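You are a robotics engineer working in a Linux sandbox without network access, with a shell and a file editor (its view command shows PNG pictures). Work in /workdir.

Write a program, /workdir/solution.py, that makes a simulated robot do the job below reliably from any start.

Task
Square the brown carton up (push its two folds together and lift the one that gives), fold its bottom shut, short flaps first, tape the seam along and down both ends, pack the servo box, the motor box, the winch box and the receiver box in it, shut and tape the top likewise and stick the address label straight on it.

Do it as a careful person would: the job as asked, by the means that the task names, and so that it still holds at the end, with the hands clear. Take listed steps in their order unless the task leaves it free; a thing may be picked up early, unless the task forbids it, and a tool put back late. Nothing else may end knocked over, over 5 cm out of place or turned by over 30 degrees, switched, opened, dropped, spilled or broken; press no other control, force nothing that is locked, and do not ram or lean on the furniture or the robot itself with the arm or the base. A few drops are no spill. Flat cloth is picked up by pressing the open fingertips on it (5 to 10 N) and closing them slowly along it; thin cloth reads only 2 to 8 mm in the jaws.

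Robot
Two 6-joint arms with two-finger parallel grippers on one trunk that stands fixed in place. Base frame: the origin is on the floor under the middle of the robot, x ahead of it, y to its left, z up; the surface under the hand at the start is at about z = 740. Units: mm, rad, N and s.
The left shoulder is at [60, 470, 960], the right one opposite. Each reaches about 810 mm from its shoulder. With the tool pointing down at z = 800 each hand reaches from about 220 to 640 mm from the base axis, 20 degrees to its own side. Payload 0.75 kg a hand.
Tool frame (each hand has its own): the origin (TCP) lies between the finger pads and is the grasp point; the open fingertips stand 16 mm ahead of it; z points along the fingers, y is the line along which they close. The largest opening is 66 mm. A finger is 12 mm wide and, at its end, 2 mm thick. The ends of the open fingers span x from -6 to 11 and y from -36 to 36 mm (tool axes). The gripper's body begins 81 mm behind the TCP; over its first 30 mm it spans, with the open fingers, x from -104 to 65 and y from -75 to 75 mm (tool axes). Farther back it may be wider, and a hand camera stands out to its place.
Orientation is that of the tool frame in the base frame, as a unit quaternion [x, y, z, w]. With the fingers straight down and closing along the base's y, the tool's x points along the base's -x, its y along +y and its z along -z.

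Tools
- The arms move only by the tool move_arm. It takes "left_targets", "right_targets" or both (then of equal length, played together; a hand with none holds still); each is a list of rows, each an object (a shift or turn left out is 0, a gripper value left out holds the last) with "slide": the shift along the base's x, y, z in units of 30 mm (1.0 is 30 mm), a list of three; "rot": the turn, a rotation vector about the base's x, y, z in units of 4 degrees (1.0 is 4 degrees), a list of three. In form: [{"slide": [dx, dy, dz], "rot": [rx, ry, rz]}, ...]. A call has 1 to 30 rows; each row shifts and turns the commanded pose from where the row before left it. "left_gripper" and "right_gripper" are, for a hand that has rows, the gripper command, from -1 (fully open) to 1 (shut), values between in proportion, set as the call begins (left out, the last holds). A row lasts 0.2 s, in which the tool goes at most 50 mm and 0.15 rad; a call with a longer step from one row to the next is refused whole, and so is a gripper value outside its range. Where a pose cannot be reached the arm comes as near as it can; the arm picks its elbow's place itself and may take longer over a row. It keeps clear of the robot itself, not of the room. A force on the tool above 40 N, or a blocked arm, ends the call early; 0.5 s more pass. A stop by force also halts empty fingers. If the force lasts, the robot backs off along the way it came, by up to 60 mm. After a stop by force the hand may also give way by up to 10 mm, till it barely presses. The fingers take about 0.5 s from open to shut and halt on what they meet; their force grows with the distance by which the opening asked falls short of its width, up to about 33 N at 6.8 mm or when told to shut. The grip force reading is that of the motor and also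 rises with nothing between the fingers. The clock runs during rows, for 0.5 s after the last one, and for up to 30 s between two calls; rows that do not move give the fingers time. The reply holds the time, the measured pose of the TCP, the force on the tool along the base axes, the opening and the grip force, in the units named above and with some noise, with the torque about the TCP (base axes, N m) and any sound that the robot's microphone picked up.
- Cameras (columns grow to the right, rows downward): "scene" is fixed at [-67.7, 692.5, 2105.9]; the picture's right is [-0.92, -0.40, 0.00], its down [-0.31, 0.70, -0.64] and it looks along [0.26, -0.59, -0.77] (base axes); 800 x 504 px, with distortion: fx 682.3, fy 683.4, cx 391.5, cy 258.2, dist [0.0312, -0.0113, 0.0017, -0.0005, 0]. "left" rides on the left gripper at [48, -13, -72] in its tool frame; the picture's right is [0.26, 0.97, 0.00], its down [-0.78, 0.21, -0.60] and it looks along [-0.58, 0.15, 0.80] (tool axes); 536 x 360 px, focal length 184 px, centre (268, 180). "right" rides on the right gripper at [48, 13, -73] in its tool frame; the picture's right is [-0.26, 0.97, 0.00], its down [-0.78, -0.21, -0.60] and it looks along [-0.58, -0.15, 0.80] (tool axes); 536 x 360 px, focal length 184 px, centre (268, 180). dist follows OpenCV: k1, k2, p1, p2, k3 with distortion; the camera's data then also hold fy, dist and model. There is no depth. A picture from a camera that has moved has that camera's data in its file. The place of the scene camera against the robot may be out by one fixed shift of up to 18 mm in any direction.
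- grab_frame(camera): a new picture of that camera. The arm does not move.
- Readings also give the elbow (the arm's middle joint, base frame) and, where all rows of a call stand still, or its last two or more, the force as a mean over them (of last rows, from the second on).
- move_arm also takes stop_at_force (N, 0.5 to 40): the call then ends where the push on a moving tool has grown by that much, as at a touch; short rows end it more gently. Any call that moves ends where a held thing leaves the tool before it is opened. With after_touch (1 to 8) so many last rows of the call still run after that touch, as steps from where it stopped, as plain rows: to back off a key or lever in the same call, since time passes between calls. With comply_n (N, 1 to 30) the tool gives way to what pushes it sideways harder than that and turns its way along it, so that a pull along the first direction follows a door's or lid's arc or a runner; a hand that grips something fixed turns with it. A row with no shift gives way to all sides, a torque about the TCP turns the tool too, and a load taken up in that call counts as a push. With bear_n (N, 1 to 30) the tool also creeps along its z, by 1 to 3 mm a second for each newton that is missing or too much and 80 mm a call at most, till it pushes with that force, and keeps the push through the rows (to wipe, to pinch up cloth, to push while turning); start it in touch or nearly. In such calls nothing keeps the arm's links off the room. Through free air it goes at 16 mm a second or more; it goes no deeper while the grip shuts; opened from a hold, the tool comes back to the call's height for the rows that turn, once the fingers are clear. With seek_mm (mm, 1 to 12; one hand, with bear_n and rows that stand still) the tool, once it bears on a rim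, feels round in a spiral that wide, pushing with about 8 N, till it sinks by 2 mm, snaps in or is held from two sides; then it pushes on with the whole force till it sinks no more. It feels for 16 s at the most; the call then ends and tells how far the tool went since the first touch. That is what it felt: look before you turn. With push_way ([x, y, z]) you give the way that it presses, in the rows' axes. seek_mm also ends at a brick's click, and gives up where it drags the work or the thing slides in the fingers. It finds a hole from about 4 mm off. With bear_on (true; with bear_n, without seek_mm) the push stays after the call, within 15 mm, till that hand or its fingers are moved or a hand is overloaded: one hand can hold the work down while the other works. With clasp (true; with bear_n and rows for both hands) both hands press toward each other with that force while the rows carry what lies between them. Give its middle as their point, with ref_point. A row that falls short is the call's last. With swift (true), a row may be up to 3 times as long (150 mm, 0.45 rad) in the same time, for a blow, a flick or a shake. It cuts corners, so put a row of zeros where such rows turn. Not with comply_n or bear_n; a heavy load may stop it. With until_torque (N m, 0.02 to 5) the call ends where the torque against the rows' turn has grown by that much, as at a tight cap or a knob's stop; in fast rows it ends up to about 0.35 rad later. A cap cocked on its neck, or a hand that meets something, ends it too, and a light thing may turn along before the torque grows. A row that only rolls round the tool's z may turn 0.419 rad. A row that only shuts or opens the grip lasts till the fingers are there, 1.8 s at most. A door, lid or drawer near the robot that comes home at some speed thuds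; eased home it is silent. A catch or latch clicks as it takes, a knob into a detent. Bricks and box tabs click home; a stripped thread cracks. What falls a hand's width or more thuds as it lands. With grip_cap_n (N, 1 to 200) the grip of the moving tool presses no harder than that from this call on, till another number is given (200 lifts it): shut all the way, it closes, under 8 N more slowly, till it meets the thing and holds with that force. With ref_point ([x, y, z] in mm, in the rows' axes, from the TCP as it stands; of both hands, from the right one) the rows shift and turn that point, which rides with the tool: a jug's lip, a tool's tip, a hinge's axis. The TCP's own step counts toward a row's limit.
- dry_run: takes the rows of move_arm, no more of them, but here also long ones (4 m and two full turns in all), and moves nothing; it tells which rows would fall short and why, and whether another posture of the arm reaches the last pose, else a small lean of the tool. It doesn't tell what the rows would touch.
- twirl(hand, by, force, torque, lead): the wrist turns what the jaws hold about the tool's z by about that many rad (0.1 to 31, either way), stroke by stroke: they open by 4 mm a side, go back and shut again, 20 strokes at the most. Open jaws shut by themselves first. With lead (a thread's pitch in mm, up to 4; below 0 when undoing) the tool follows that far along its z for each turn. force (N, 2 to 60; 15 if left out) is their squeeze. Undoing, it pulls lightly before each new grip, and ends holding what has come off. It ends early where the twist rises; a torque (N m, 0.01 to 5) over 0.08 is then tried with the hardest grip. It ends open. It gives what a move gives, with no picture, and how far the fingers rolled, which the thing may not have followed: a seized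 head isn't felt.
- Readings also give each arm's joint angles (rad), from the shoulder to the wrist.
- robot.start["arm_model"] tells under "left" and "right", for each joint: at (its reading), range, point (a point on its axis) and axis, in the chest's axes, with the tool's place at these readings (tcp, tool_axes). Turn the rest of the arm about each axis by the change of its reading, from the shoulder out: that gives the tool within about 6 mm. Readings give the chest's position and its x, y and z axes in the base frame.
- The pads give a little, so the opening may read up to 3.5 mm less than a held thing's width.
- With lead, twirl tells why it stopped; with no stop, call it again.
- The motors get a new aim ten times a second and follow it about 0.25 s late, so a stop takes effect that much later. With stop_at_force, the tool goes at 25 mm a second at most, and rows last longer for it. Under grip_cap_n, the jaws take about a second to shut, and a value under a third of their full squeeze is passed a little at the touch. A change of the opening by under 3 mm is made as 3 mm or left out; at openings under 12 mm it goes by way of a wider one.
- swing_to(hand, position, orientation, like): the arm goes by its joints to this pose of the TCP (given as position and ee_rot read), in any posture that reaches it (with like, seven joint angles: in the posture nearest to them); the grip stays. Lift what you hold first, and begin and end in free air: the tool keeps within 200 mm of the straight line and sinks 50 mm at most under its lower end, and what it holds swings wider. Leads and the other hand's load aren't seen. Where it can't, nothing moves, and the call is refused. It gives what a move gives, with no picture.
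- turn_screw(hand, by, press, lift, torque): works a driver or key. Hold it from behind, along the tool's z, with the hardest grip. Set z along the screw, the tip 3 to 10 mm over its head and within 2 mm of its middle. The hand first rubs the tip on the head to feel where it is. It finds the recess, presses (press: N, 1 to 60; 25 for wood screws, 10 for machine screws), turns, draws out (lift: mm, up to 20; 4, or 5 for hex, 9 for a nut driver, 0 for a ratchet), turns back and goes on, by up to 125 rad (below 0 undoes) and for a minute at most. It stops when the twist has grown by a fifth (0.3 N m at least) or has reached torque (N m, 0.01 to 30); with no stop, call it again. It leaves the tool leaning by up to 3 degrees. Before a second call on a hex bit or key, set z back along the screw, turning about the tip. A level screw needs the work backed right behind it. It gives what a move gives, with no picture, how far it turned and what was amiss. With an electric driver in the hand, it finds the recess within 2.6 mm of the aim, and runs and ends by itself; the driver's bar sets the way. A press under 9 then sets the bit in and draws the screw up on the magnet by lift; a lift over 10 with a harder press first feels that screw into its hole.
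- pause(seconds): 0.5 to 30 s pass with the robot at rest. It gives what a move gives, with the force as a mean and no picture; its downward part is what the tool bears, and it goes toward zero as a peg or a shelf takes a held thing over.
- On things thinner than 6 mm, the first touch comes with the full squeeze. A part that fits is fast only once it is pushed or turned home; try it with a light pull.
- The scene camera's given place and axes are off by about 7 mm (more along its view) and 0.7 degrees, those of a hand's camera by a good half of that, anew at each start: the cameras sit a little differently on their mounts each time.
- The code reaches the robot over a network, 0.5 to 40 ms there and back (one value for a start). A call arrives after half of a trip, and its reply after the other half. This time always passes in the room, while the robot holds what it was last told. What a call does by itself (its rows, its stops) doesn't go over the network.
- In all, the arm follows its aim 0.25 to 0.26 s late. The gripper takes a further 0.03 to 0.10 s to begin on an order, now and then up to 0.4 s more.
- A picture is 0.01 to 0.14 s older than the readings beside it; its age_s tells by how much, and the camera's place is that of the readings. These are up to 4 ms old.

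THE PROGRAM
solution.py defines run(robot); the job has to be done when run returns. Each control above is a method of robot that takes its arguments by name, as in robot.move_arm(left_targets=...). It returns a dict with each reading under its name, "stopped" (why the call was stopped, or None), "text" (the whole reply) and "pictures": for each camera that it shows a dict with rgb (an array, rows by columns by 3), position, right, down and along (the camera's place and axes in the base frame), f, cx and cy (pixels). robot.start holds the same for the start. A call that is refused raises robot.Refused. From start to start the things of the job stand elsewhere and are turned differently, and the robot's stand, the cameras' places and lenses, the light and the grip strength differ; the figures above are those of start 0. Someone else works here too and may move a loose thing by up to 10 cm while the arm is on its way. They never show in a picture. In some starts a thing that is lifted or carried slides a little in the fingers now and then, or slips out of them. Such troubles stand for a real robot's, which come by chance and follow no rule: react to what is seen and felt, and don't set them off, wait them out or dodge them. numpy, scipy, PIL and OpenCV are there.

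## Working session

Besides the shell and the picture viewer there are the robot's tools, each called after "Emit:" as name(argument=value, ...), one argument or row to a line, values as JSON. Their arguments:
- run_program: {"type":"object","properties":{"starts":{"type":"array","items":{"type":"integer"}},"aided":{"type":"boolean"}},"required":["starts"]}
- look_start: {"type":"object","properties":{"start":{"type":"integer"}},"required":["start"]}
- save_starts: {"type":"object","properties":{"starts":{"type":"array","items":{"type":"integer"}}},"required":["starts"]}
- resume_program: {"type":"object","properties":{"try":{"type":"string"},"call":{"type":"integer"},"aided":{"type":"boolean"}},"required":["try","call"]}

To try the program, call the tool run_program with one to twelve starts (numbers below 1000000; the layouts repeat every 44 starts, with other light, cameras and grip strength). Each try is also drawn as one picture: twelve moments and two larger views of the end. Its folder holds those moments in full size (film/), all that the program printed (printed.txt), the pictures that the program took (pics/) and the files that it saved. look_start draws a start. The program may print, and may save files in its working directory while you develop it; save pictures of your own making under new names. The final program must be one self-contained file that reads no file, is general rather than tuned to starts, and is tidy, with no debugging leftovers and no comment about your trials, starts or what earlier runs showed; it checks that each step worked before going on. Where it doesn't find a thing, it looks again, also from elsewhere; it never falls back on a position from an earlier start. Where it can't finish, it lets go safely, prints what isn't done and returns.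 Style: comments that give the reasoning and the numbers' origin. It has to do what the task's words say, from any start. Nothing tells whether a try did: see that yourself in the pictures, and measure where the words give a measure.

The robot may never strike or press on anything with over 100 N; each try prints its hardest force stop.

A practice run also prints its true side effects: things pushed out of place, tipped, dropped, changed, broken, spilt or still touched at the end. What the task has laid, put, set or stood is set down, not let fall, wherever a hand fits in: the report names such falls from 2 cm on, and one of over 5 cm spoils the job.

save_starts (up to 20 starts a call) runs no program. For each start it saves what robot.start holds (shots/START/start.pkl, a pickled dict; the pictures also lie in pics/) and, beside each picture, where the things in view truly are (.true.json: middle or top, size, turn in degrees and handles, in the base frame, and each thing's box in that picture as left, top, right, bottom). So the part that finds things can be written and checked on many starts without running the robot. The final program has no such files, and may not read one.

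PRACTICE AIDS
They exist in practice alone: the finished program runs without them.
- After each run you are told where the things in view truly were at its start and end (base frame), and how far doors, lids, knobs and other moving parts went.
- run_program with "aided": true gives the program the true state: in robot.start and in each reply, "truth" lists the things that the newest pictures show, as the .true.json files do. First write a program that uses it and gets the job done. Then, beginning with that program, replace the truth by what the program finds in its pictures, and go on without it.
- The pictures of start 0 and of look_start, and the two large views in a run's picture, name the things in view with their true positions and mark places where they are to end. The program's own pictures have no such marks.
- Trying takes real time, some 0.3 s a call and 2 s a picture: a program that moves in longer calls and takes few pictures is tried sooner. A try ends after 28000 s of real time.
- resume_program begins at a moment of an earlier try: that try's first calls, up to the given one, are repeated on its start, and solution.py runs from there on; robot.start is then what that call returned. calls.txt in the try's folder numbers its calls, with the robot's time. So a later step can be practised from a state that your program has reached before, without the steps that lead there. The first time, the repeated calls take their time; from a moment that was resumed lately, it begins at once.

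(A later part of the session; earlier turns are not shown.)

```bash
cd /workdir; cat src/p1_geom.py src/p2_arm.py
```

```text
from functools import lru_cache
from itertools import product

import numpy as np
import cv2
from scipy.spatial.transform import Rotation as Rot

# ---------------------------------------------------------------- geometry

TABLE = 740.0
X, Y, Z = np.eye(3)
RAD = np.pi / 180


def vec(*a):
    return np.array(a, float)


def unit(v):
    v = np.asarray(v, float)
    return v / np.linalg.norm(v)


def rx(a):
    c, s = np.cos(a), np.sin(a)
    return np.array([[1, 0, 0], [0, c, -s], [0, s, c]])


def ry(a):
    c, s = np.cos(a), np.sin(a)
    return np.array([[c, 0, s], [0, 1, 0], [-s, 0, c]])


def rz(a):
    c, s = np.cos(a), np.sin(a)
    return np.array([[c, -s, 0], [s, c, 0], [0, 0, 1]])


def turn(w):
    return cv2.Rodrigues(np.asarray(w, float))[0]


def turn_of(R):
    return Rot.from_matrix(R).as_rotvec()


def frame(z, x=None, y=None):
    """Axes with z as given and x (or y) as near as can be to the hint."""
    z = unit(z)
    if x is not None:
        x = unit(x - z * np.dot(x, z))
        return np.column_stack([x, np.cross(z, x), z])
    y = unit(y - z * np.dot(y, z))
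    return np.column_stack([np.cross(y, z), y, z])


class Pose:
    """A rigid placement: pose @ pose composes, pose(points) carries points over."""

    def __init__(self, p=(0, 0, 0), R=None):
        self.p = np.array(p, float)
        self.R = np.eye(3) if R is None else np.array(R, float)

    def __call__(self, points):
        return np.asarray(points, float) @ self.R.T + self.p

    def __matmul__(self, other):
        return Pose(self(other.p), self.R @ other.R)

    def inv(self):
        return Pose(-self.R.T @ self.p, self.R.T)

    def local(self, points):
        return (np.asarray(points, float) - self.p) @ self.R

    def shifted(self, d):
        return Pose(self.p + d, self.R)

    def toward(self, other, t):
        return Pose(self.p + t * (other.p - self.p), turn(t * turn_of(other.R @ self.R.T)) @ self.R)

    def gap(self, other):
        return np.linalg.norm(other.p - self.p), np.linalg.norm(turn_of(other.R @ self.R.T))

    @property
    def yaw(self):
        return np.arctan2(self.R[1, 0], self.R[0, 0])


def placed(point, R, at):
    """The pose with axes R whose own point `point` lies at `at`."""
    return Pose(np.asarray(at, float) - R @ np.asarray(point, float), R)


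DOWN = frame(-Z, x=-X)
TIP = vec(2, 0, 16)     # the middle between the fingertips, in the tool frame


def lean(toward, tilt, roll):
    """Tool axes: tilted from straight down toward a bearing, in degrees. Roll 0 has the camera below."""
    return rz(toward * RAD) @ ry(-tilt * RAD) @ DOWN @ rz(roll * RAD)


def leans(towards, tilts, rolls, axes=np.eye(3)):
    return [axes @ lean(*angles) for angles in product(towards, tilts, rolls)]

# ---------------------------------------------------------------- the arms' kinematics

SIDE = {'left': 1, 'right': -1}
# Links and joint ranges as in robot.start["arm_model"], without its fixed third joint.
UPPER, FORE, HAND = vec(60, 0, 300), 300.0, 200.0
Q_LOW = vec(-3.054, -1.815, 0.035, -3.054, -1.832, -3.054)
Q_HIGH = vec(3.054, 1.221, 3.106, 3.054, 2.199, 3.054)


def shoulder(hand):
    return vec(60, 470 * SIDE[hand], 960)


def chain(hand, q):
    """Tool pose, elbow and wrist for six joint angles; the left arm mirrors the right."""
    m = -SIDE[hand]
    R = rz(m * q[0]) @ ry(q[1])
    elbow = shoulder(hand) + R @ UPPER
    R = R @ ry(q[2])
    wrist = elbow + R[:, 2] * FORE
    R = R @ rz(m * q[3]) @ ry(q[4]) @ rz(m * q[5])
    return Pose(wrist + R[:, 2] * HAND, R), elbow, wrist


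def forward(hand, q):
    return chain(hand, q)[0]


def inverse(hand, pose):
    """Both wrist postures for a tool pose, and by how many mm the arm is short of full stretch."""
    m = -SIDE[hand]
    d = pose.p - pose.R[:, 2] * HAND - shoulder(hand)
    upper, r = np.linalg.norm(UPPER), np.linalg.norm(d)
    bend = np.arccos(np.clip((r * r - upper ** 2 - FORE ** 2) / (2 * upper * FORE), -1, 1))
    crank = np.arctan2(UPPER[0], UPPER[2])
    yaw = np.arctan2(d[1], d[0])
    q2 = (np.arctan2(np.hypot(d[0], d[1]), d[2]) - crank
          - np.arctan2(FORE * np.sin(bend), upper + FORE * np.cos(bend)))
    M = (rz(yaw) @ ry(q2 + bend + crank)).T @ pose.R
    postures = [vec(m * yaw, q2, bend + crank, m * np.arctan2(s * M[1, 2], s * M[0, 2]),
                    s * np.arccos(np.clip(M[2, 2], -1, 1)), m * np.arctan2(s * M[2, 1], -s * M[2, 0]))
                for s in (1, -1)]
    return postures, upper + FORE - r


def follow(hand, pose, near):
    """The posture for a pose that lies next to `near`, with the rolls unwrapped."""
    postures = [near + (q - near + np.pi) % (2 * np.pi) - np.pi for q in inverse(hand, pose)[0]]
    return min(postures, key=lambda q: np.abs(q - near).sum())


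def joint_room(q):
    return min((q - Q_LOW).min(), (Q_HIGH - q).min())


def jacobian(hand, q, point=TIP):
    """How a point of the tool moves (mm) and the tool turns, for a radian of each joint."""
    here = forward(hand, q)
    moved = [forward(hand, q + 1e-4 * e) for e in np.eye(6)]
    return np.array([np.r_[m(point) - here(point), turn_of(m.R @ here.R.T)] for m in moved]) / 1e-4

# ---------------------------------------------------------------- moving

class Trouble(Exception):
    """A step cannot be done or did not work."""


# Friction lets each joint trail its aim by about this much. The aim is led by the same amount in
# the way the joint moves; a little too small a lead converges, too large a one would hunt.
LEAD = vec(0.2, 1.0, 0.75, 0.12, 0.38, 0.15) * RAD
STIFF = vec(215, 215, 215, 80, 165, 80)      # N m a radian
OPEN = 66.0


class Arm:
    def __init__(self, hand):
        self.hand = hand
        self.offset = np.zeros(6)      # true joint angle minus its reading
        self.mount = Pose()            # the camera in the tool frame
        self.lag = np.zeros(6)         # aim minus reading
        self.goal = None               # the true pose last asked for
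        self.asked = OPEN              # the opening last asked for
        self.load = None               # balls round what it holds, in the tool frame

    def read(self, reply):
        h = self.hand
        shown = Pose(reply[h + '_position'], Rot.from_quat(reply[h + '_ee_rot']).as_matrix())
        self.shown = shown
        self.q = np.array(reply[h + '_joint angles'])[[0, 1, 3, 4, 5, 6]]
        self.width = reply[h + '_gripper_width']
        self.force = np.array(reply[h + '_wrist_force'])

    @property
    def joints(self):
        return self.q + self.offset

    @property
    def pose(self):
        return forward(self.hand, self.joints)

    def braced(self, pose, force, standing=False):
        """What to ask of the soft arm so that it is at `pose` while its tips push with `force`.

        While the arm stands, friction carries the load on its three pitch joints.
        """
        q = follow(self.hand, pose, self.joints)
        give = jacobian(self.hand, q)[:, :3] @ force / 1000 / STIFF
        return forward(self.hand, q + give * (vec(1, 0, 0, 1, 0, 1) if standing else 1))


class Body:
    """Both arms, commanded in true poses."""

    def __init__(self, robot):
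        self.robot = robot
        self.left, self.right = self.arms = Arm('left'), Arm('right')
        self.take(robot.start)
        for arm in self.arms:
            arm.goal = arm.pose

    def take(self, reply):
        self.reply = reply
        for arm in self.arms:
            arm.read(reply)

    def other(self, arm):
        return self.right if arm is self.left else self.left

    def play(self, tracks, press=(), grips=None, rest=0, lead=True, **options):
        """Runs one pose or posture a row for each arm in `tracks`; tells why it stopped, or None.

        An arm in `press` is meant to be held back by something, so its lag is taken as real. For
        a free arm any lag beyond the friction is a drift or a load, and is made up for.
        """
        count = max(len(t) for t in tracks.values())
        for first in range(0, count, 30 - rest):
            call, aims = dict(options), {}
            for arm, track in tracks.items():
                q, lag = arm.q, arm.lag
                before = forward(arm.hand, q + lag)
                rows = []
                for k in range(first, min(first + 30 - rest, count)):
                    to = track[min(k, len(track) - 1)]
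                    arm.goal = to if isinstance(to, Pose) else forward(arm.hand, to)
                    step = (follow(arm.hand, to, q + arm.offset) if isinstance(to, Pose) else to) - arm.offset - q
                    q = q + step
                    lag = np.clip(lag + 8 * step, -LEAD, LEAD) if lead else np.zeros(6)
                    aim = forward(arm.hand, q + lag)
                    slide, rot = aim.p - before.p, turn_of(aim.R @ before.R.T)
                    # A row may go 50 mm and 0.15 rad; what is left over goes into the next one.
                    part = min(1, 49 / (np.linalg.norm(slide) + 1e-9), 0.147 / (np.linalg.norm(rot) + 1e-9))
                    before = before.toward(aim, part)
                    rows.append({'slide': (part * slide / 30).tolist(), 'rot': (part * rot / (4 * RAD)).tolist()})
                aims[arm] = follow(arm.hand, before, q)
                call[arm.hand + '_targets'] = rows + [{'slide': [0, 0, 0]}] * rest
            for arm, width in (grips or {}).items():
                arm.asked = width
                call[arm.hand + '_gripper'] = float(np.clip(1 - 2 * width / OPEN, -1, 1))
            self.take(self.robot.move_arm(**call))
            stopped = self.reply['stopped']
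            for arm, aim in aims.items():
                lag = aim - arm.q
                arm.lag = np.zeros(6) if stopped else lag if arm in press else np.clip(lag, -LEAD, LEAD)
                if stopped:
                    arm.goal = arm.pose
            if stopped:
                return stopped
        return None

    def move(self, paths, step=30.0, **options):
        """Straight pieces through the given poses, the arms keeping time with each other."""
        tracks = {arm: [] for arm in paths}
        at = {arm: arm.goal if arm in options.get('press', ()) else arm.pose for arm in paths}
        for k in range(max(len(p) for p in paths.values())):
            to = {arm: path[min(k, len(path) - 1)] for arm, path in paths.items()}
            gaps = [at[arm].gap(to[arm]) for arm in paths]
            n = int(np.ceil(max(1, *[max(d / step, a / min(0.12, step / 150)) for d, a in gaps])))
            for arm in paths:
                tracks[arm] += [at[arm].toward(to[arm], (i + 1) / n) for i in range(n)]
            at = to
        return self.play(tracks, **options)

    def go(self, arm, *path, within=None, **options):
        """Moves one arm; with `within` it then corrects till it is that near (mm)."""
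        stopped = self.move({arm: path}, **options)
        for _ in range(4 if within else 0):
            d, a = arm.pose.gap(path[-1])
            if stopped or (d < within and a < within / 150):
                break
            stopped = self.move({arm: [path[-1]]})
        return stopped

    def push(self, arm, path, **options):
        """Moves one arm against something that holds it back."""
        if self.move({arm: path}, press=[arm], **options):
            raise Trouble('the %s hand was stopped' % arm.hand)

    def hands(self, widths, **options):
        """Sets the openings while the arms stand still."""
        call = {}
        for arm, width in widths.items():
            if width != arm.asked or options:
                arm.asked = width
                call[arm.hand + '_targets'] = [{'slide': [0, 0, 0]}] * 3
                call[arm.hand + '_gripper'] = float(np.clip(1 - 2 * width / OPEN, -1, 1))
        if call:
            self.take(self.robot.move_arm(**call, **options))

    def grip(self, arm, width, **options):
        self.hands({arm: width}, **options)
        return arm.width
```

```bash
cd /workdir; cat src/p3_room.py src/p4_plan.py
```

```text
# ---------------------------------------------------------------- what is in the way

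class Block:
    """A box: pose of its middle and its half sizes."""

    def __init__(self, pose, size):
        self.pose, self.half = pose, np.asarray(size, float) / 2

    def distance(self, points):
        d = np.abs(self.pose.local(points)) - self.half
        return np.linalg.norm(np.maximum(d, 0), axis=-1) + np.minimum(d.max(-1), 0)


def span(pose, low, high):
    """The block between two corners given in `pose`."""
    low, high = np.asarray(low, float), np.asarray(high, float)
    return Block(pose @ Pose((low + high) / 2), np.abs(high - low))


@lru_cache(maxsize=None)
def hand_balls(width):
    """The gripper as balls (x, y, z, radius) in the tool frame, from its data and its pictures."""
    balls = []
    for s in (1, -1):
        for z, half_x, r, gap in ((14.5, 4, 1.5, 0), (8, 5, 3, 0), (-3, 7, 4.5, 1), (-14, 8, 6.5, 2),
                                  (-27, 10, 9, 3), (-42, 14, 11, 4), (-56, 17, 11, 5), (-70, 14, 11, 5)):
            balls += [(2 + x, s * (width / 2 + gap + r), z, r) for x in (-half_x, half_x)]
    balls += [(x, y, -91, 13) for x in (-12, 12) for y in np.linspace(-64, 64, 7)]       # rail
    balls += [(52, y, -82, 15) for y in (-12, 12)]                                       # camera
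    balls += [(-45, 0, -128, 14)] + [(x, y, z, 17) for x, z in ((-70, -128), (-88, -118)) for y in (-9, 9)]
    balls += [(0, 0, z, 30) for z in (-125, -160, -195)]                                 # wrist
    return np.array(balls, float)


def arm_balls(hand, q, width, load=None):
    """Hand, load and links in the base frame."""
    tool, elbow, wrist = chain(hand, q)
    own = hand_balls(width) if load is None else np.vstack([hand_balls(width), load])
    t = np.linspace(0.1, 1, 7)[:, None]
    links = np.vstack([wrist + t * (elbow - wrist), elbow + t[:5] * (shoulder(hand) - elbow)])
    return np.vstack([np.column_stack([tool(own[:, :3]), own[:, 3]]),
                      np.column_stack([links, np.full(len(links), 42.0)])])


class Blocks:
    """Many blocks, asked at once."""

    def __init__(self, blocks):
        self.R = np.array([b.pose.R for b in blocks])
        self.p = np.array([b.pose.p @ b.pose.R for b in blocks])[:, None]
        self.half = np.array([b.half for b in blocks])[:, None]

    def clearance(self, balls):
        d = np.abs(balls[:, :3] @ self.R - self.p) - self.half
        return (np.sqrt((np.maximum(d, 0) ** 2).sum(-1)) + np.minimum(d.max(-1), 0) - balls[:, 3]).min()


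def clearance(balls, blocks):
    return Blocks(blocks).clearance(balls) if blocks else 999.0


def apart(a, b):
    return (np.linalg.norm(a[:, None, :3] - b[None, :, :3], axis=2) - a[:, None, 3] - b[None, :, 3]).min()


# ---------------------------------------------------------------- the carton

# Sizes between the creases, measured on the pictures. The carton's frame has its origin in the
# middle of the front wall's outer face; x runs from the bottom to the top, y along the wall to the
# left, z toward the back wall. Lying flat or squared up, its axes are about the robot's.
LONG, WIDE, HIGH, FLAP, CARD = 240.0, 170.0, 101.0, 85.0, 4.0
WALLS = ('front', 'left', 'back', 'right')


class Carton:
    """Its pose, the angle between front and left wall, and how far each flap is folded in."""

    def __init__(self, pose, shear=np.pi / 2, folds=None):
        self.pose, self.shear, self.folds = pose, shear, dict(folds or {})

    @staticmethod
    def standing(place, yaw, up, shear=np.pi / 2, folds=None):
        """On the table with the end `up` uppermost; at yaw 0 its left wall is on the left."""
        way = 1 if up == 'bottom' else -1
        foot = HIGH / 2 + (FLAP if up == 'bottom' else CARD)
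        R = rz(yaw) @ ry(way * np.pi / 2)
        return Carton(placed(Carton(Pose(), shear).middle + X * way * foot, R, vec(*place[:2], TABLE)), shear, folds)

    @property
    def middle(self):
        return self.pose([0, -WIDE / 2 * np.cos(self.shear), WIDE / 2 * np.sin(self.shear) + CARD / 2])

    @property
    def yaw(self):
        return np.arctan2(-self.pose.R[0, 1], self.pose.R[1, 1])

    @property
    def rim(self):
        """The middle of a standing carton's upper rim; x runs along the seam, away from the left arm."""
        along = self.pose.R[:, 1] * np.sign(self.pose.R[:, 1] @ vec(0.6, -0.8, 0))
        return Pose(self.middle + Z * HIGH / 2, frame(Z, x=along))

    def folded(self, folds):
        return Carton(self.pose, self.shear, {**self.folds, **folds})

    def plates(self):
        """Walls and flaps as name: (pose, length, height).

        A plate's y runs along its crease from the pose's origin, x away from it, z into the carton.
        """
        up = vec(0, -np.cos(self.shear), np.sin(self.shear)) * WIDE
        corners = [vec(0, -LONG / 2, CARD / 2), vec(0, LONG / 2, CARD / 2)]
        corners += [corners[1] + up, corners[0] + up]
        plates = {}
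        for k, wall in enumerate(WALLS):
            a, b = corners[k], corners[(k + 1) % 4]
            length, short = (WIDE, True) if k % 2 else (LONG, False)
            along = (b - a) / length
            middle = self.pose @ Pose((a + b) / 2, np.column_stack([X, along, vec(0, -along[2], along[1])]))
            plates[wall] = middle @ Pose((-HIGH / 2, 0, 0)), length, HIGH
            for end, R in (('top', np.eye(3)), ('bottom', rz(np.pi))):
                crease = Pose(R[:, 0] * (HIGH / 2 - CARD * short), R @ ry(-self.folds.get((wall, end), 0.0)))
                plates[wall, end] = middle @ crease, length - (8 if short else 3), FLAP
        return plates

    def plate(self, name):
        return self.plates()[name][0]

    def flap_toward(self, end, way):
        """The flap of that end on the side that faces `way`."""
        return max(((wall, end) for wall in WALLS), key=lambda flap: -self.plate(flap[0]).R[:, 2] @ way)

    def blocks(self, without=()):
        return [span(pose, (0, -length / 2, -CARD / 2), (height, length / 2, CARD / 2))
                for name, (pose, length, height) in self.plates().items() if name not in without]

# ---------------------------------------------------------------- finding a way

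def postures(hand, pose, room=0.1):
    """The postures that reach a pose with some room to the joints' stops."""
    both, slack = inverse(hand, pose)
    return [q for q in both if joint_room(q) > room] if slack > 4 else []


def traced(hand, q, poses, room=0.06):
    """The postures along poses, starting next to q; None if the arm cannot follow them."""
    track = []
    for pose in poses:
        before, q = q, follow(hand, pose, q)
        if inverse(hand, pose)[1] < 3 or joint_room(q) < room or (track and np.abs(q - before).max() > 0.9):
            return None
        track.append(q)
    return track


def between(poses, step=25.0):
    """The poses with more of them put in between."""
    out = [poses[0]]
    for a, b in zip(poses, poses[1:]):
        d, angle = a.gap(b)
        n = int(np.ceil(max(1, d / step, angle * 200 / step)))
        out += [a.toward(b, (i + 1) / n) for i in range(n)]
    return out


class Space:
    """How clear an arm's postures are of the things, the table and the other arm."""

    def __init__(self, body, arm, blocks):
        other = body.other(arm)
        self.hand, self.width, self.load = arm.hand, round(arm.width), arm.load
        self.other = arm_balls(other.hand, other.joints, round(other.width), other.load)
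        self.blocks = Blocks(list(blocks) + [span(Pose(), (-400, -1200, 600), (1400, 1200, TABLE))]
                             + [span(Pose(), (-400, -700, 600), (175, 700, 820))]
                             + [span(Pose(shoulder(h)), (-100, -75, -250), (60, 75, -70)) for h in SIDE])

    def room(self, q):
        balls = arm_balls(self.hand, q, self.width, self.load)
        return min(self.blocks.clearance(balls), apart(balls, self.other) - 10)

    def free(self, a, b, need):
        """Whether the straight way in the joints keeps the clearance that `need` asks for."""
        n = int(np.abs(b - a) @ REACH / 18) + 2
        steps = (a + t * (b - a) for t in np.random.default_rng(0).permutation(np.linspace(0, 1, n)))
        return all(self.room(q) >= need(q) for q in steps)

    def way(self, a, b, margin):
        """Postures from a to b. Near ends that are tight themselves the margin is eased."""
        ends = [(q, self.room(q) - 1.5) for q in (a, b)]

        def need(q):
            return min([margin] + [r + 0.08 * max(0, np.abs(q - e) @ REACH - 30) for e, r in ends])

        rng = np.random.default_rng(1)
        trees = [[(a, None)], [(b, None)]]
        path = [a, b] if self.free(a, b, need) else None
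        for k in range(2500):
            if path:
                break
            mine, theirs = trees[k % 2], trees[1 - k % 2]
            aim = mine[rng.integers(len(mine))][0] + rng.normal(size=6) * rng.choice([25, 60, 130]) / REACH
            if k % 3 == 0:
                here = forward(self.hand, mine[-1][0])
                aim = follow(self.hand, here.shifted(Z * rng.uniform(20, 120) - here.R[:, 2] * rng.uniform(0, 60)),
                             mine[-1][0])
            near = min(mine, key=lambda node: np.abs(node[0] - aim) @ REACH)
            if joint_room(aim) < 0.1 or aim[4] * np.sign(a[4]) < 0.25 or not self.free(near[0], aim, need):
                continue
            mine.append((aim, near))
            meet = min(theirs, key=lambda node: np.abs(node[0] - aim) @ REACH)
            if self.free(aim, meet[0], need):
                halves = [[], []]
                for half, node in zip(halves, (mine[-1], meet)):
                    while node:
                        half.append(node[0])
                        node = node[1]
                path = (halves[0][::-1] + halves[1])[::1 if k % 2 == 0 else -1]
        if not path:
            raise Trouble('the %s arm finds no free way' % self.hand)
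        short = [0]
        while short[-1] < len(path) - 1:
            i = short[-1]
            short.append(next(j for j in range(len(path) - 1, i, -1)
                              if j == i + 1 or self.free(path[i], path[j], need)))
        return [path[i] for i in short]

    def gate(self, a, b, margin):
        """A posture between a and b with room to swing the wrist through straight."""
        level = a[4] / (a[4] - b[4])
        for lift in (0, 0.25, 0.5):
            for t in sorted(np.linspace(0, 1, 7), key=lambda t: abs(t - level)):
                ends = [a + t * (b - a) - vec(0, lift, 0, 0, 0, 0) for _ in range(2)]
                ends[0][4], ends[1][4] = 0.35 * np.sign(a[4]), 0.35 * np.sign(b[4])
                if joint_room(ends[0]) > 0.1 and self.free(*ends, lambda q: margin + 10):
                    return ends[0]
        raise Trouble('the %s arm has no room to turn its wrist over' % self.hand)


# About how far the hand's parts go, in mm, for a radian of each joint.
REACH = vec(550, 550, 450, 180, 250, 110)


def swing(body, arm, way, step=35.0):
    """Moves the arm through these postures, straight in its joints."""
    track = []
    for a, b in zip(way, way[1:]):
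        poses = [forward(arm.hand, a + t * (b - a)) for t in np.linspace(0, 1, 9)]
        d, angle = np.max([p.gap(n) for p, n in zip(poses, poses[1:])], axis=0) * 8
        n = int(np.ceil(max(1, d / step, angle * 280 / step, np.abs(b - a).max() * 250 / step)))
        track += [a + (b - a) * (i + 1) / n for i in range(n)]
    if body.play({arm: track}):
        raise Trouble('the %s arm met something on its way' % arm.hand)


def retreat(body, arm, *shifts, step=18.0):
    """Takes the fingertips away by these steps. Where the wrist would come straight or to a stop, it is kept stiff."""
    way = [arm.joints]
    for shift in shifts:
        n = int(np.linalg.norm(shift) / 20) + 1
        for _ in range(n):
            before = way[-1]
            aim = forward(arm.hand, before).shifted(shift / n)
            q = follow(arm.hand, aim, before)
            if (q[4] * np.sign(before[4]) < min(0.3, abs(before[4])) or joint_room(q) < min(0.08, joint_room(before))
                    or inverse(arm.hand, aim)[1] < 8):
                q = before.copy()
                for _ in range(5):
                    J = jacobian(arm.hand, q)[:3, :3]
                    q[:3] += np.linalg.solve(J @ J.T + 900 * np.eye(3), J @ (aim(TIP) - forward(arm.hand, q)(TIP)))
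            way.append(q)
    swing(body, arm, way, step + 3)


def travel(body, arm, goal, blocks, margin=22.0, within=None, step=35.0):
    """Takes the arm round the things to a posture, or to a pose in the nearest posture."""
    if isinstance(goal, Pose):
        choice = postures(arm.hand, goal)
        if not choice:
            raise Trouble('the %s arm cannot reach its place' % arm.hand)
        goal = min(choice, key=lambda q: np.abs(q - arm.joints) @ REACH)
    space = Space(body, arm, blocks)

    # Next to a straight wrist the tool's poses do not tell the two rolls apart. So the wrist goes
    # through straight in a call of its own, with nothing else moving, and the outcome is checked.
    for attempt in range(4):
        if arm.joints[4] * goal[4] > 0:
            break
        if attempt == 3:
            raise Trouble('the %s wrist does not turn over' % arm.hand)
        swing(body, arm, space.way(arm.joints, space.gate(arm.joints, goal, margin), margin), step)
        swing(body, arm, [arm.joints, arm.joints * vec(1, 1, 1, 1, -1, 1)], step)
    swing(body, arm, space.way(arm.joints, goal, margin), step)
    if within:
        end = forward(arm.hand, goal)
        if max(np.multiply(arm.pose.gap(end), (1, 150))) > within:
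            body.go(arm, end, within=within)


def choose(body, arm, options, blocks, work=(), beyond=(), enough=15.0, step=30.0):
    """The best of several lists of poses, with the posture to begin it in and its clearance.

    `blocks` must be kept clear of all along; `work` is what the fingers are meant to touch, so only
    the rest of the hand must keep clear of it, and only in the first two poses. Poses `beyond`
    the path's end need only be within reach.
    """
    space = Space(body, arm, blocks)
    work = Blocks(work) if work else None
    width = round(arm.width)
    best = None
    for poses in options:
        for q in postures(arm.hand, poses[0]):
            dense = between(poses, step)
            track = traced(arm.hand, q, dense)
            if not track or not traced(arm.hand, track[-1], between([poses[-1], *beyond], step)):
                continue
            # Soft joints track badly at full stretch, next to a stop and with a straight wrist.
            score = -np.abs(q - arm.joints) @ REACH / 700
            score -= max(0, 35 - min(inverse(arm.hand, p)[1] for p in poses)) / 4
            score -= max(0, 0.3 - min(joint_room(t) for t in track)) * 25
            score -= max(0, 0.4 - min(abs(t[4]) for t in track)) * 50
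            room = enough
            for k, t in enumerate(track):
                if best and score + room < best[0]:
                    break
                balls = arm_balls(arm.hand, t, width, arm.load)
                body_balls = balls[balls[:, 3] > 6]
                room = min(room, space.blocks.clearance(body_balls), apart(balls, space.other) - 5)
                if work and k <= len(between(poses[:2], step)) - 1:
                    room = min(room, work.clearance(balls[balls[:, 3] > 11.5]))
            if not best or score + room > best[0]:
                best = score + room, poses, q, room
    if not best:
        raise Trouble('the %s arm has no posture for its next step' % arm.hand)
    return best[1:]


def possible(plan, cases):
    """What `plan` gives for those cases that it can deal with."""
    found = []
    for case in cases:
        try:
            found.append(plan(case))
        except Trouble as trouble:
            last = trouble
    if not found:
        raise last
    return found
```

```bash
cd /workdir; cat src/p7_job.py
```

```text
# ---------------------------------------------------------------- the job

# The tape gun lying on its side: origin in its middle, x toward the roller, z up.
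ROLLER = vec(141.5, -50.5, 0)
GUN_BLOCKS = ([span(Pose(), (-154, -30, -29), (-15, -4, 18)), span(Pose(), (60, -63, -29), (154, -10, 29))]
              + [Block(Pose((40, 7.5, 0), rz(k * np.pi / 4)), (106, 44, 58)) for k in range(4)])
GUN_BALLS = np.array([(x, -18, 0, 22) for x in (-135, -100, -65, -30)]
                     + [(40, 7, 0, 58), (100, -40, 0, 30), (135, -45, 0, 28)], float)
# It is held at the root of its handle, next to its weight, where it does not swivel in the jaws.
GUN_GRIP = Pose((-45, -18.5, -2), DOWN @ rz(np.pi))
# With the seam at this yaw the left hand can hold the carton while the gun goes down either end.
WORK_YAW = 52 * RAD


class Job:
    """The robot and what is known about the things."""

    def __init__(self, robot):
        self.body = Body(robot)
        self.left, self.right = self.body.arms
        self.carton = None
        self.gun = None            # its pose on the table
        self.gun_held = False
        self.goods = {}            # name: block, for those that are not yet packed
        self.board = None
        self.label = None          # its pose on the feeder

    def room(self, without=()):
        """Everything but the carton."""
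        feeder = Pose(vec(*self.label.p[:2], TABLE), self.label.R)
        blocks = [self.board, span(feeder, (-36, -61, 0), (88, 61, 77)), span(feeder, (-58, -39, 73), (0, 39, 77))]
        # The leaflet leans back from behind the feeder, and a wall stands beyond the gun.
        blocks.append(span(Pose(feeder.p + X * 95, ry(25 * RAD)), (0, -540, 0), (300, -70, 320)))
        blocks.append(span(Pose(vec(0, self.gun.p[1] - 230, TABLE)), (-400, -300, -300), (1200, 0, 1200)))
        if not self.gun_held:
            blocks += [Block(self.gun @ part.pose, 2 * part.half) for part in GUN_BLOCKS]
        return blocks + [block for name, block in self.goods.items() if name not in without]

    def everything(self):
        return self.room() + self.carton.blocks()

    def plan(self, arm, options, keep=None, work=None, **more):
        """The best of these paths; see `choose`. The carton is the work unless told otherwise."""
        return choose(self.body, arm, options, self.room() if keep is None else keep,
                      self.carton.blocks() if work is None else work, **more)

    def enter(self, arm, plan):
        """Takes the arm to the beginning of a planned path, and gives that path."""
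        path, posture, room = plan
        if room < -3:
            raise Trouble('the %s hand has no room for its next step' % arm.hand)
        travel(self.body, arm, posture, self.everything(), margin=15, within=2)
        return path

    def reach(self, arm, *options, **more):
        return self.enter(arm, self.plan(arm, *options, **more))

    def bear(self, arm, force):
        """Leaves the hand pressing down."""
        self.body.play({arm: [arm.goal] * 12}, press=[arm], bear_n=force, push_way=[0, 0, -1], bear_on=True)

    def touch(self, arm):
        """Lets the fingertips down till they rest, and gives the hand's pose there."""
        self.body.push(arm, [arm.goal] * 8, bear_n=4, push_way=[0, 0, -1])
        arm.goal = arm.pose
        return arm.pose

    def work_place(self):
        """Where the carton is shut: as near to the left arm as board and feeder allow.

        It stays as far from the table's edge as the board is, and the hand must fit beside the gun.
        """
        room = Blocks(self.room())
        x = self.board.pose.p[0] + 5
        for y in np.arange(min(self.board.pose.p[1] - 200, max(-140, self.gun.p[1] + 270)), -400, -5):
            K = Carton.standing((x, y), WORK_YAW, 'bottom').rim
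            outline = [(*K([u * 124, v * 87, 0])[:2], z, 0)
                       for u in (-1, 0, 1) for v in (-1, 0, 1) for z in (TABLE + 5, TABLE + 70)]
            if room.clearance(np.array(outline)) > 22:
                return vec(x, y)
        raise Trouble('there is no free place for the carton')


def under_fold(angle, lead, below):
    """A finger's place (y, z) under the right fold, which turns about the front wall's edge."""
    return -LONG / 2 + lead - WIDE * np.cos(angle * RAD), WIDE * np.sin(angle * RAD) - below


def stop_behind_fold(job, plan):
    """Stands the left fingertips on the table behind the left fold, or the carton slips under them."""
    path = job.enter(job.left, plan)
    job.body.go(job.left, path[1], step=10, within=2)
    return job.touch(job.left)


def crack_carton(job, force=21, skew=0):
    """Pushes the flat carton's folds together and lifts the right one till the walls have given.

    The push opens it only by the 3 mm that its line lies above the lower creases. So the fingers
    stand upright, where they meet both layers, and rock through that.
    """
    body, left, right = job.body, job.left, job.right
    C = job.carton.pose
    way = C.R[:, 1]
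    body.hands({left: 0, right: 0})
    # Angle of the walls, lean of the tool and push in N.
    steps = ((1.2, -2, force), (7, 6, force), (16, 8, 0.6 * force), (29, 8, 6), (42, 8, 2))

    def plans(x):
        stops = [[placed(TIP, R, C([x, y, z])) for y, z in ((132, 35), (130, 5))]
                 for R in leans((-60, -75, -90), (12, 18, 24), (0, 150, 180, 210), C.R)]
        pushes = [[placed(TIP, C.R @ rx((across + skew) * RAD) @ ry(along * RAD) @ DOWN @ rz(roll),
                          C([np.clip(x, -34, 34), y, z]))
                   for across, (y, z) in [(-2, (-304, 30)), (-2, (-303, 5))]
                   + [(across, under_fold(a, 4, 1.5 + a / 6)) for a, across, _ in steps]]
                  for along in (0, -15, 15) for roll in (0, np.pi)]
        return job.plan(left, stops), job.plan(right, pushes)

    stop, path = max(possible(plans, (-34, 0, -64, 34)), key=lambda both: min(8, both[0][2], both[1][2]))
    stop, path = stop_behind_fold(job, stop), job.enter(right, path)
    body.go(right, path[1], step=10, within=2)
    lift = Z * (job.touch(right).p[2] - path[1].p[2] + 5)
    print('lift', lift, C.local(stop(TIP)))
    stopped = body.move({left: [left.braced(stop, -way * s[2], standing=True) for s in steps],
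                         right: [right.braced(pose.shifted(lift), way * s[2]) for pose, s in zip(path[2:], steps)]},
                        press=body.arms, step=4)
    job.note('given')
    # Flat, the folds are 410 apart; at the last step they are 384 apart.
    given = not stopped and np.linalg.norm(C.local(left.pose(TIP))[1:] - C.local(right.pose(TIP))[1:]) < 408
    print('apart', np.linalg.norm(C.local(left.pose(TIP))[1:] - C.local(right.pose(TIP))[1:]))
    body.move({left: [stop], right: [path[4].shifted(-way * 4), path[1].shifted(Z * 12), path[0].shifted(Z * 40)]}, step=9)
    retreat(body, left, -90 * stop.R[:, 2])
    if not given:
        raise Trouble('the folds did not give')


def open_carton(job):
    """Lifts the right fold of the cracked carton up and over, well past square."""
    body, left, right = job.body, job.left, job.right
    C, shear = job.carton.pose, job.carton.shear / RAD
    body.hands({left: 0, right: OPEN})
    first = under_fold(shear, -16, min(10, 3 * shear - 4))
    rise = [under_fold(a, 14, min(14, a)) for a in np.linspace(shear, 70, 7)]
    # Creases spring back to about half of their largest fold.
    # Meanwhile it is slid to the right, to keep its left wall off the goods.
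    over = [under_fold(a, slid - CARD / np.sin(a * RAD) + 18 / np.tan(a * RAD), below)
            for a, slid, below in ((83, 10, 14), (95, 8, 15), (108, 5, 16), (134, -35, 20),
                                   (120, -35, 18), (105, -35, 16), (92, -35, 12), (90, -36, 2))]
    risen = Carton(C, 82 * RAD).blocks()

    def plans(x):
        stops = [[placed(TIP, R, C([x, y, z])) for y, z in ((134, 35), (130, 7))]
                 for R in leans((-75, -90, -105), (30, 35, 42), (30, 120, 150, 180, 210), C.R)]
        pushes = [[placed(TIP - Y * OPEN / 2 * np.sign(R[1, 1]), R, C([np.clip(x, -34, 34), y, z]))
                   for y, z in [np.add(first, (-3, 35)), first] + rise + over]
                  for R in (C.R @ rx(20 * RAD) @ ry(along * RAD) @ DOWN @ rz(roll)
                            for along in (0, -15, 15) for roll in (0, np.pi))]
        return job.plan(left, stops, job.room() + risen), job.plan(right, pushes)

    stop, path = max(possible(plans, (-34, 0, 34, -64, 64, -74)), key=lambda both: min(10, both[0][2], both[1][2]))
    stop, path = stop_behind_fold(job, stop), job.enter(right, path)
    body.go(right, path[1], step=10, within=2)
    body.push(right, path[2:10], step=6)
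    job.note('risen')
    # The other finger now presses on top, so that the table's friction can take the left hand's place.
    job.bear(right, 14)
    job.note('borne')
    retreat(body, left, -50 * stop.R[:, 2], C.R @ vec(0, 120, 130))
    job.note('left away')
    body.push(right, path[10:12], step=7, bear_n=10, push_way=[0, 0, -1])
    job.note('past')
    body.push(right, path[12:13], step=7)
    job.note('over')
    body.push(right, path[13:15], step=7)
    job.note('back')
    body.push(right, path[15:], step=3)
    job.note('back')
    retreat(body, right, C.R @ vec(0, -12, 12), Z * 60)


def tip_up(job):
    """Takes the upper bottom flap, stands the carton on its top flaps and brings it to square."""
    body, left, right = job.body, job.left, job.right
    carton = job.carton
    C, shear = carton.pose, carton.shear
    middle = C.local(carton.middle)
    # The sheared carton is 330 long, and the left arm reaches its corner only at a small yaw.
    place, yaw = job.work_place(), 10 * RAD
    place[1] = min(place[1], job.board.pose.p[1] - 290)
    edge = vec(HIGH / 2 + FLAP, middle[1], 0)
    end = Carton.standing(place, yaw, 'bottom', shear).pose(edge)
    poses = [placed(edge, rz(C.yaw + t * (yaw - C.yaw)) @ ry(angle * RAD), C(edge) + t * (end - C(edge)))
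             for angle, t in ((25, 0.05), (35, 0.3), (50, 0.75), (65, 1), (78, 1), (90, 1))]
    # The flap is taken in line with the carton's weight. It is bent up, as the hand cannot lie level.
    crease = Pose((-HIGH / 2, middle[1], 2 * middle[2]))
    paths = []
    for R in leans((0, 15, 30, 45), [90], (90, 270)):
        grip = Pose((-60, 0, 0), R)
        first = C @ crease @ Pose(R=ry(27 * RAD)) @ grip
        paths.append([(first @ Pose((0, 0, -50))).shifted(-Z * 14), first.shifted(-Z * 14), first]
                     + [pose @ crease @ grip for pose in poses])
    body.hands({right: 60})
    path = job.reach(right, paths)
    body.go(right, path[1], step=10, within=2)
    body.go(right, path[2], step=4, grips={right: 0}, rest=2)
    body.go(right, *path[3:], step=12, within=2)


def square_up(job):
    """Presses the standing carton's two sharp corners toward each other till it is square."""
    body, left, right = job.body, job.left, job.right
    carton = job.carton
    place, yaw, flap = carton.middle, carton.yaw, ('back', 'bottom')
    # It springs back by a degree or two.
    way = [Carton.standing(place, yaw, 'bottom', shear) for shear in np.linspace(carton.shear, 93 * RAD, 3)]
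    # The right hand holds the flap next to the far corner.
    held = take_flap(job, [flap], [-80], way)

    def catch(carton, R):
        """The open fingertips touch the two flaps beside the near corner, just above the rim."""
        corner = carton.pose([-HIGH / 2 - 20, LONG / 2, 0])
        front, side = -carton.plate('front').R[:, 2], -carton.plate('left').R[:, 2]
        half = R[:, 1] * np.sign(R[:, 1] @ front) * OPEN / 2
        return placed(TIP, R, np.linalg.solve([front, side, Z], [front @ (corner - half),
                                                                 side @ (corner + half) + CARD / 2, corner[2]]))

    paths = [[catch(way[0], R).shifted(-unit(R[:, 2] * vec(1, 1, 0)) * 50)] + [catch(c, R) for c in way]
             for R in leans((-15, -25, -35), (55, 70, 85), (0, 180))]
    body.hands({left: OPEN})
    path = job.reach(left, paths)
    body.go(left, path[1], step=10, within=2)
    body.move({left: path[2:], right: held[1:]}, step=6)
    body.move({left: [path[-1]], right: [held[-1]]})
    body.go(left, path[-1].shifted(path[0].p - path[1].p), path[-1] @ Pose((0, 0, -110)), step=20)
    leave_flap(job)


def take_flap(job, flaps, places, way):
    """The right hand takes one of the upright flaps; gives its poses for the cartons along `way`."""
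    body, right = job.body, job.right
    paths = []
    for flap, along, skew, face in product(flaps, places, (0, -20, 20, -40, 40), (Z, -Z)):
        grip = Pose((64, along, 0), frame(rz(skew * RAD) @ -X, y=face))
        poses = [carton.folded({flap: job.carton.folds.get(flap, 0)}).plate(flap) @ grip for carton in way]
        paths.append([poses[0] @ Pose((0, 0, -50))] + poses)
    body.hands({right: 44})
    path = job.reach(right, paths)
    body.go(right, path[1], step=12, within=2)
    body.grip(right, 0)
    return path[1:]


def leave_flap(job):
    job.body.grip(job.right, 30)
    job.body.go(job.right, job.right.pose @ Pose((0, 0, -65)), step=20)


def shift_carton(job, place, yaw, up):
    """Slides the open, standing carton to a place, by a flap."""
    carton = job.carton
    swing = (yaw - carton.yaw + np.pi / 2) % np.pi - np.pi / 2
    way = [Carton.standing(carton.middle[:2] + t * (place - carton.middle[:2]), carton.yaw + t * swing, up, carton.shear)
           for t in (0, 0.33, 0.67, 1)]
    path = take_flap(job, [(wall, up) for wall in WALLS], [0], way)
    job.body.go(job.right, *path[1:], step=12, within=2)
    leave_flap(job)


def on_short(side, angle, reach, along, off=3.0):
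    """A point `off` outside a short flap that is folded by `angle`, in the rim's frame."""
    c, s = np.cos(angle * RAD), np.sin(angle * RAD)
    return vec(side * (LONG / 2 - reach * s + off * c), along, -CARD + reach * c + off * s)


def on_long(side, angle, reach, along, off=3.0):
    c, s = np.cos(angle * RAD), np.sin(angle * RAD)
    return vec(along, side * (WIDE / 2 - reach * s + off * c), reach * c + off * s)


FOLDS = (0, 15, 30, 45, 60, 75, 91)


def fold_shorts(job, end):
    """Pushes the short flaps against each other, and leaves the right jaws as a wedge between their edges.

    Every flap springs back when let go, and the carton slides at a touch. So each push has a
    counter-push, and each flap is held till the next one lies on it.
    """
    body, left, right = job.body, job.left, job.right
    carton = job.carton
    K = carton.rim
    shorts = [carton.flap_toward(end, side * K.R[:, 0]) for side in (-1, 1)]
    body.hands({left: 0, right: OPEN})
    # The line is as far from the first long flap as the hand's camera allows.
    line, paths = -9, []
    for tilt in (0, 15, 25):
        def pose(angle, point, finger):
            R = K.R @ rx(tilt * max(0, 1 - angle / 60) * RAD) @ frame(-Z, x=-Y)
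            return placed(TIP + Y * finger, R, K(point))
        paths.append([pose(0, on_short(1, 0, r, line, 30), -34) for r in (110, 68)]
                     + [pose(a, on_short(1, a, 68 + a / 15, line), -34) for a in FOLDS]
                     + [pose(90, (x, line, z), 0) for x, z in ((3, -6), (0, -16), (0, -24))])
    wedge = job.reach(right, paths)
    push = job.reach(left, [[placed(TIP, R, K(on_short(-1, 0, 64, line, 45)))]
                            + [placed(TIP, R, K(on_short(-1, a, 64 - a / 7, line))) for a in FOLDS]
                            for R in leans((0, -12, -25), (45, 55, 65, 72), (0, 90, 180, 270), K.R)],
                     job.room() + carton.blocks(without=shorts))
    body.go(right, wedge[1], step=12, within=2)
    body.move({left: push[1:], right: wedge[2:-3]}, step=7)
    body.go(right, *wedge[-3:], step=5)
    retreat(body, left, K.R @ vec(-15, 0, 20), K.R @ vec(-90, 0, 40), step=14)
    job.carton = carton.folded({flap: np.pi / 2 for flap in shorts})


def fold_first_long(job, end):
    """The left hand folds the long flap on its side over the short ones and stays on it."""
    body, left, right = job.body, job.left, job.right
    K = job.carton.rim
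    flap = job.carton.flap_toward(end, K.R[:, 1])
    push = job.reach(left, [[placed(TIP, R, K(on_long(1, 0, 64, x, 40)))]
                            + [placed(TIP, R, K(on_long(1, a, 64, x))) for a in (0, 15, 32, 48, 62, 76, 91)]
                            for x in (-75, -90) for R in leans((-25, -40, -55), (45, 55, 65), (0, 180), K.R)],
                     job.room() + job.carton.blocks(without=[flap]))
    # Half folded, the long flap already lies over the short ones' corners and holds them.
    body.go(left, *push[1:5], step=7)
    body.go(right, right.pose.shifted(Z * 140), step=15, grips={right: 56})
    body.push(left, push[5:], step=7)
    job.bear(left, 14)
    body.hands({right: OPEN})
    job.carton = job.carton.folded({flap: np.pi / 2})


def fold_second_long(job, end):
    """The right hand folds the last flap, nearly in line with the left fingers, or the carton would turn."""
    body, left, right = job.body, job.left, job.right
    K = job.carton.rim
    x = K.local(left.pose(TIP))[0] + 50
    paths = []
    for side, tilt in product((1, -1), (0, 15)):
        def pose(angle, point, finger):
            R = K.R @ rx(tilt * max(0, 1 - angle / 60) * RAD) @ frame(-Z, x=X * side)
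            return placed(TIP + Y * finger * side, R, K(point))
        paths.append([pose(0, on_long(-1, 0, r, x, 22), 34) for r in (115, 68)]
                     + [pose(a, on_long(-1, a, 68, x), 34) for a in FOLDS[:-1]] + [pose(90, (x, 12, -2), 0)])
    path = job.reach(right, paths)
    job.note('entered')
    for p in path[1:-2]:
        body.go(right, p, step=7)
        job.note('fold')
    body.push(right, path[-2:], step=7)
    job.note('down')
    retreat(body, left, Z * 55, step=12)
    job.carton = job.carton.folded({job.carton.flap_toward(end, -K.R[:, 1]): np.pi / 2})


def hold_seam(job):
    """The left fingers take over from the right ones, one on each long flap."""
    body, left, right = job.body, job.left, job.right
    K = job.carton.rim
    body.hands({left: 60})
    hold = job.reach(left, [[placed(TIP, R, K([-92, 0, z])) for z in (35, 7)]
                            for R in leans((-15, -28, -40), (35, 45, 55, 65), (0, 180), K.R)], job.everything(), [])
    body.go(left, hold[1], step=8, within=2)
    job.bear(left, 16)
    retreat(body, right, Z * 110)


def fold_shut(job, end):
    for step in (fold_shorts, fold_first_long, fold_second_long):
        step(job, end)
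        job.see_carton()
    hold_seam(job)


def take_gun(job):
    body, right = job.body, job.right
    # The wrist's roll has a gap just where this grip falls; a gun that is taken askew turns into line.
    grips = [job.gun @ Pose(GUN_GRIP.p, rz(askew * RAD) @ GUN_GRIP.R) for askew in (0, 4, -4, 8, -8, 12, -12)]
    grip = next((g for g in grips if postures('right', g) and postures('right', g.shifted(Z * 60))), grips[0])
    body.hands({right: 50})
    travel(body, right, grip.shifted(Z * 60), job.everything(), margin=15, within=2)
    body.go(right, grip, step=10, within=2)
    if not 17 < body.grip(right, 0) < 26:
        raise Trouble('the tape gun is not in the jaws')
    job.gun, job.gun_held = grip @ GUN_GRIP.inv(), True
    right.load = np.column_stack([GUN_GRIP.local(GUN_BALLS[:, :3]), GUN_BALLS[:, 3]])
    body.go(right, grip.shifted(Z * 30), step=6)
    body.go(right, grip.shifted(Z * 110), step=15)


def return_gun(job):
    body, right = job.body, job.right
    grip = job.gun @ GUN_GRIP
    travel(body, right, grip.shifted(Z * 70), job.everything(), margin=15, within=2)
    body.go(right, grip.shifted(Z * 8), step=12, within=2)
    body.push(right, [grip.shifted(-Z * 4)], step=3)
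    body.grip(right, 50)
    job.gun_held, right.load = False, None
    body.go(right, grip.shifted(Z * 90), step=15)


def run_tape(job):
    """One strip: up the right end, along the seam and down the left end."""
    body, left, right = job.body, job.left, job.right
    K = job.carton.rim
    end, top = LONG / 2 + CARD + 12, 14.5      # where the roller's middle is when it touches

    def gun(angle, x, z):
        """The tool's pose with the roller at (x, z) and the gun pointing `angle` down from the seam."""
        return placed(ROLLER, K.R @ ry(angle * RAD) @ rx(np.pi / 2), K([x, 0, z])) @ GUN_GRIP

    def roll(way, force, *path, step=7):
        body.push(right, path, step=step, bear_n=force, push_way=(K.R @ way).tolist())
        job.note('roll')

    start = job.reach(right, [[gun(130, end + 45, -70), gun(130, end + 28, -70)]],
                      beyond=[gun(130, end, top), gun(75, 100, top), gun(75, -end, top), gun(38, -end, -60)])
    body.go(right, gun(130, end + 3, -70), step=10, within=2)
    roll(-X, 4, *[gun(130, end, -70)] * 4, gun(130, end, -8), step=5)
    roll(unit((-1, 0, -1)), 4, gun(125, end - 4, 8), gun(105, end - 14, top), step=5)
    roll(-Z, 7, gun(78, 100, top), gun(75, -5, top))

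    # The tape now holds the flaps. The left hand makes way, and holds the carton beside the seam.
    body.go(left, left.pose.shifted(Z * 60), step=15)
    body.hands({left: 50})
    hold = job.reach(left, [[placed(TIP, R, K([x, 60, z])) for z in (35, 7)] for x in (-70, -50)
                            for R in leans((-60, -75), (55, 65), (0, 180), K.R)], job.everything(), [])
    body.go(left, hold[1], step=8, within=2)
    job.bear(left, 20)
    roll(-Z, 7, gun(75, 16 - end, top))
    roll(unit((1, 0, -1)), 4, gun(60, 5 - end, top - 3), gun(38, -end, -3), step=5)
    roll(X, 3, gun(38, -end, -30), step=5)
    roll(X, 3, gun(38, -end, -62), step=5)
    job.note('far')
    for a in (48, 56, 64):
        roll(X, 3, gun(a, -end, -62), step=5)
```

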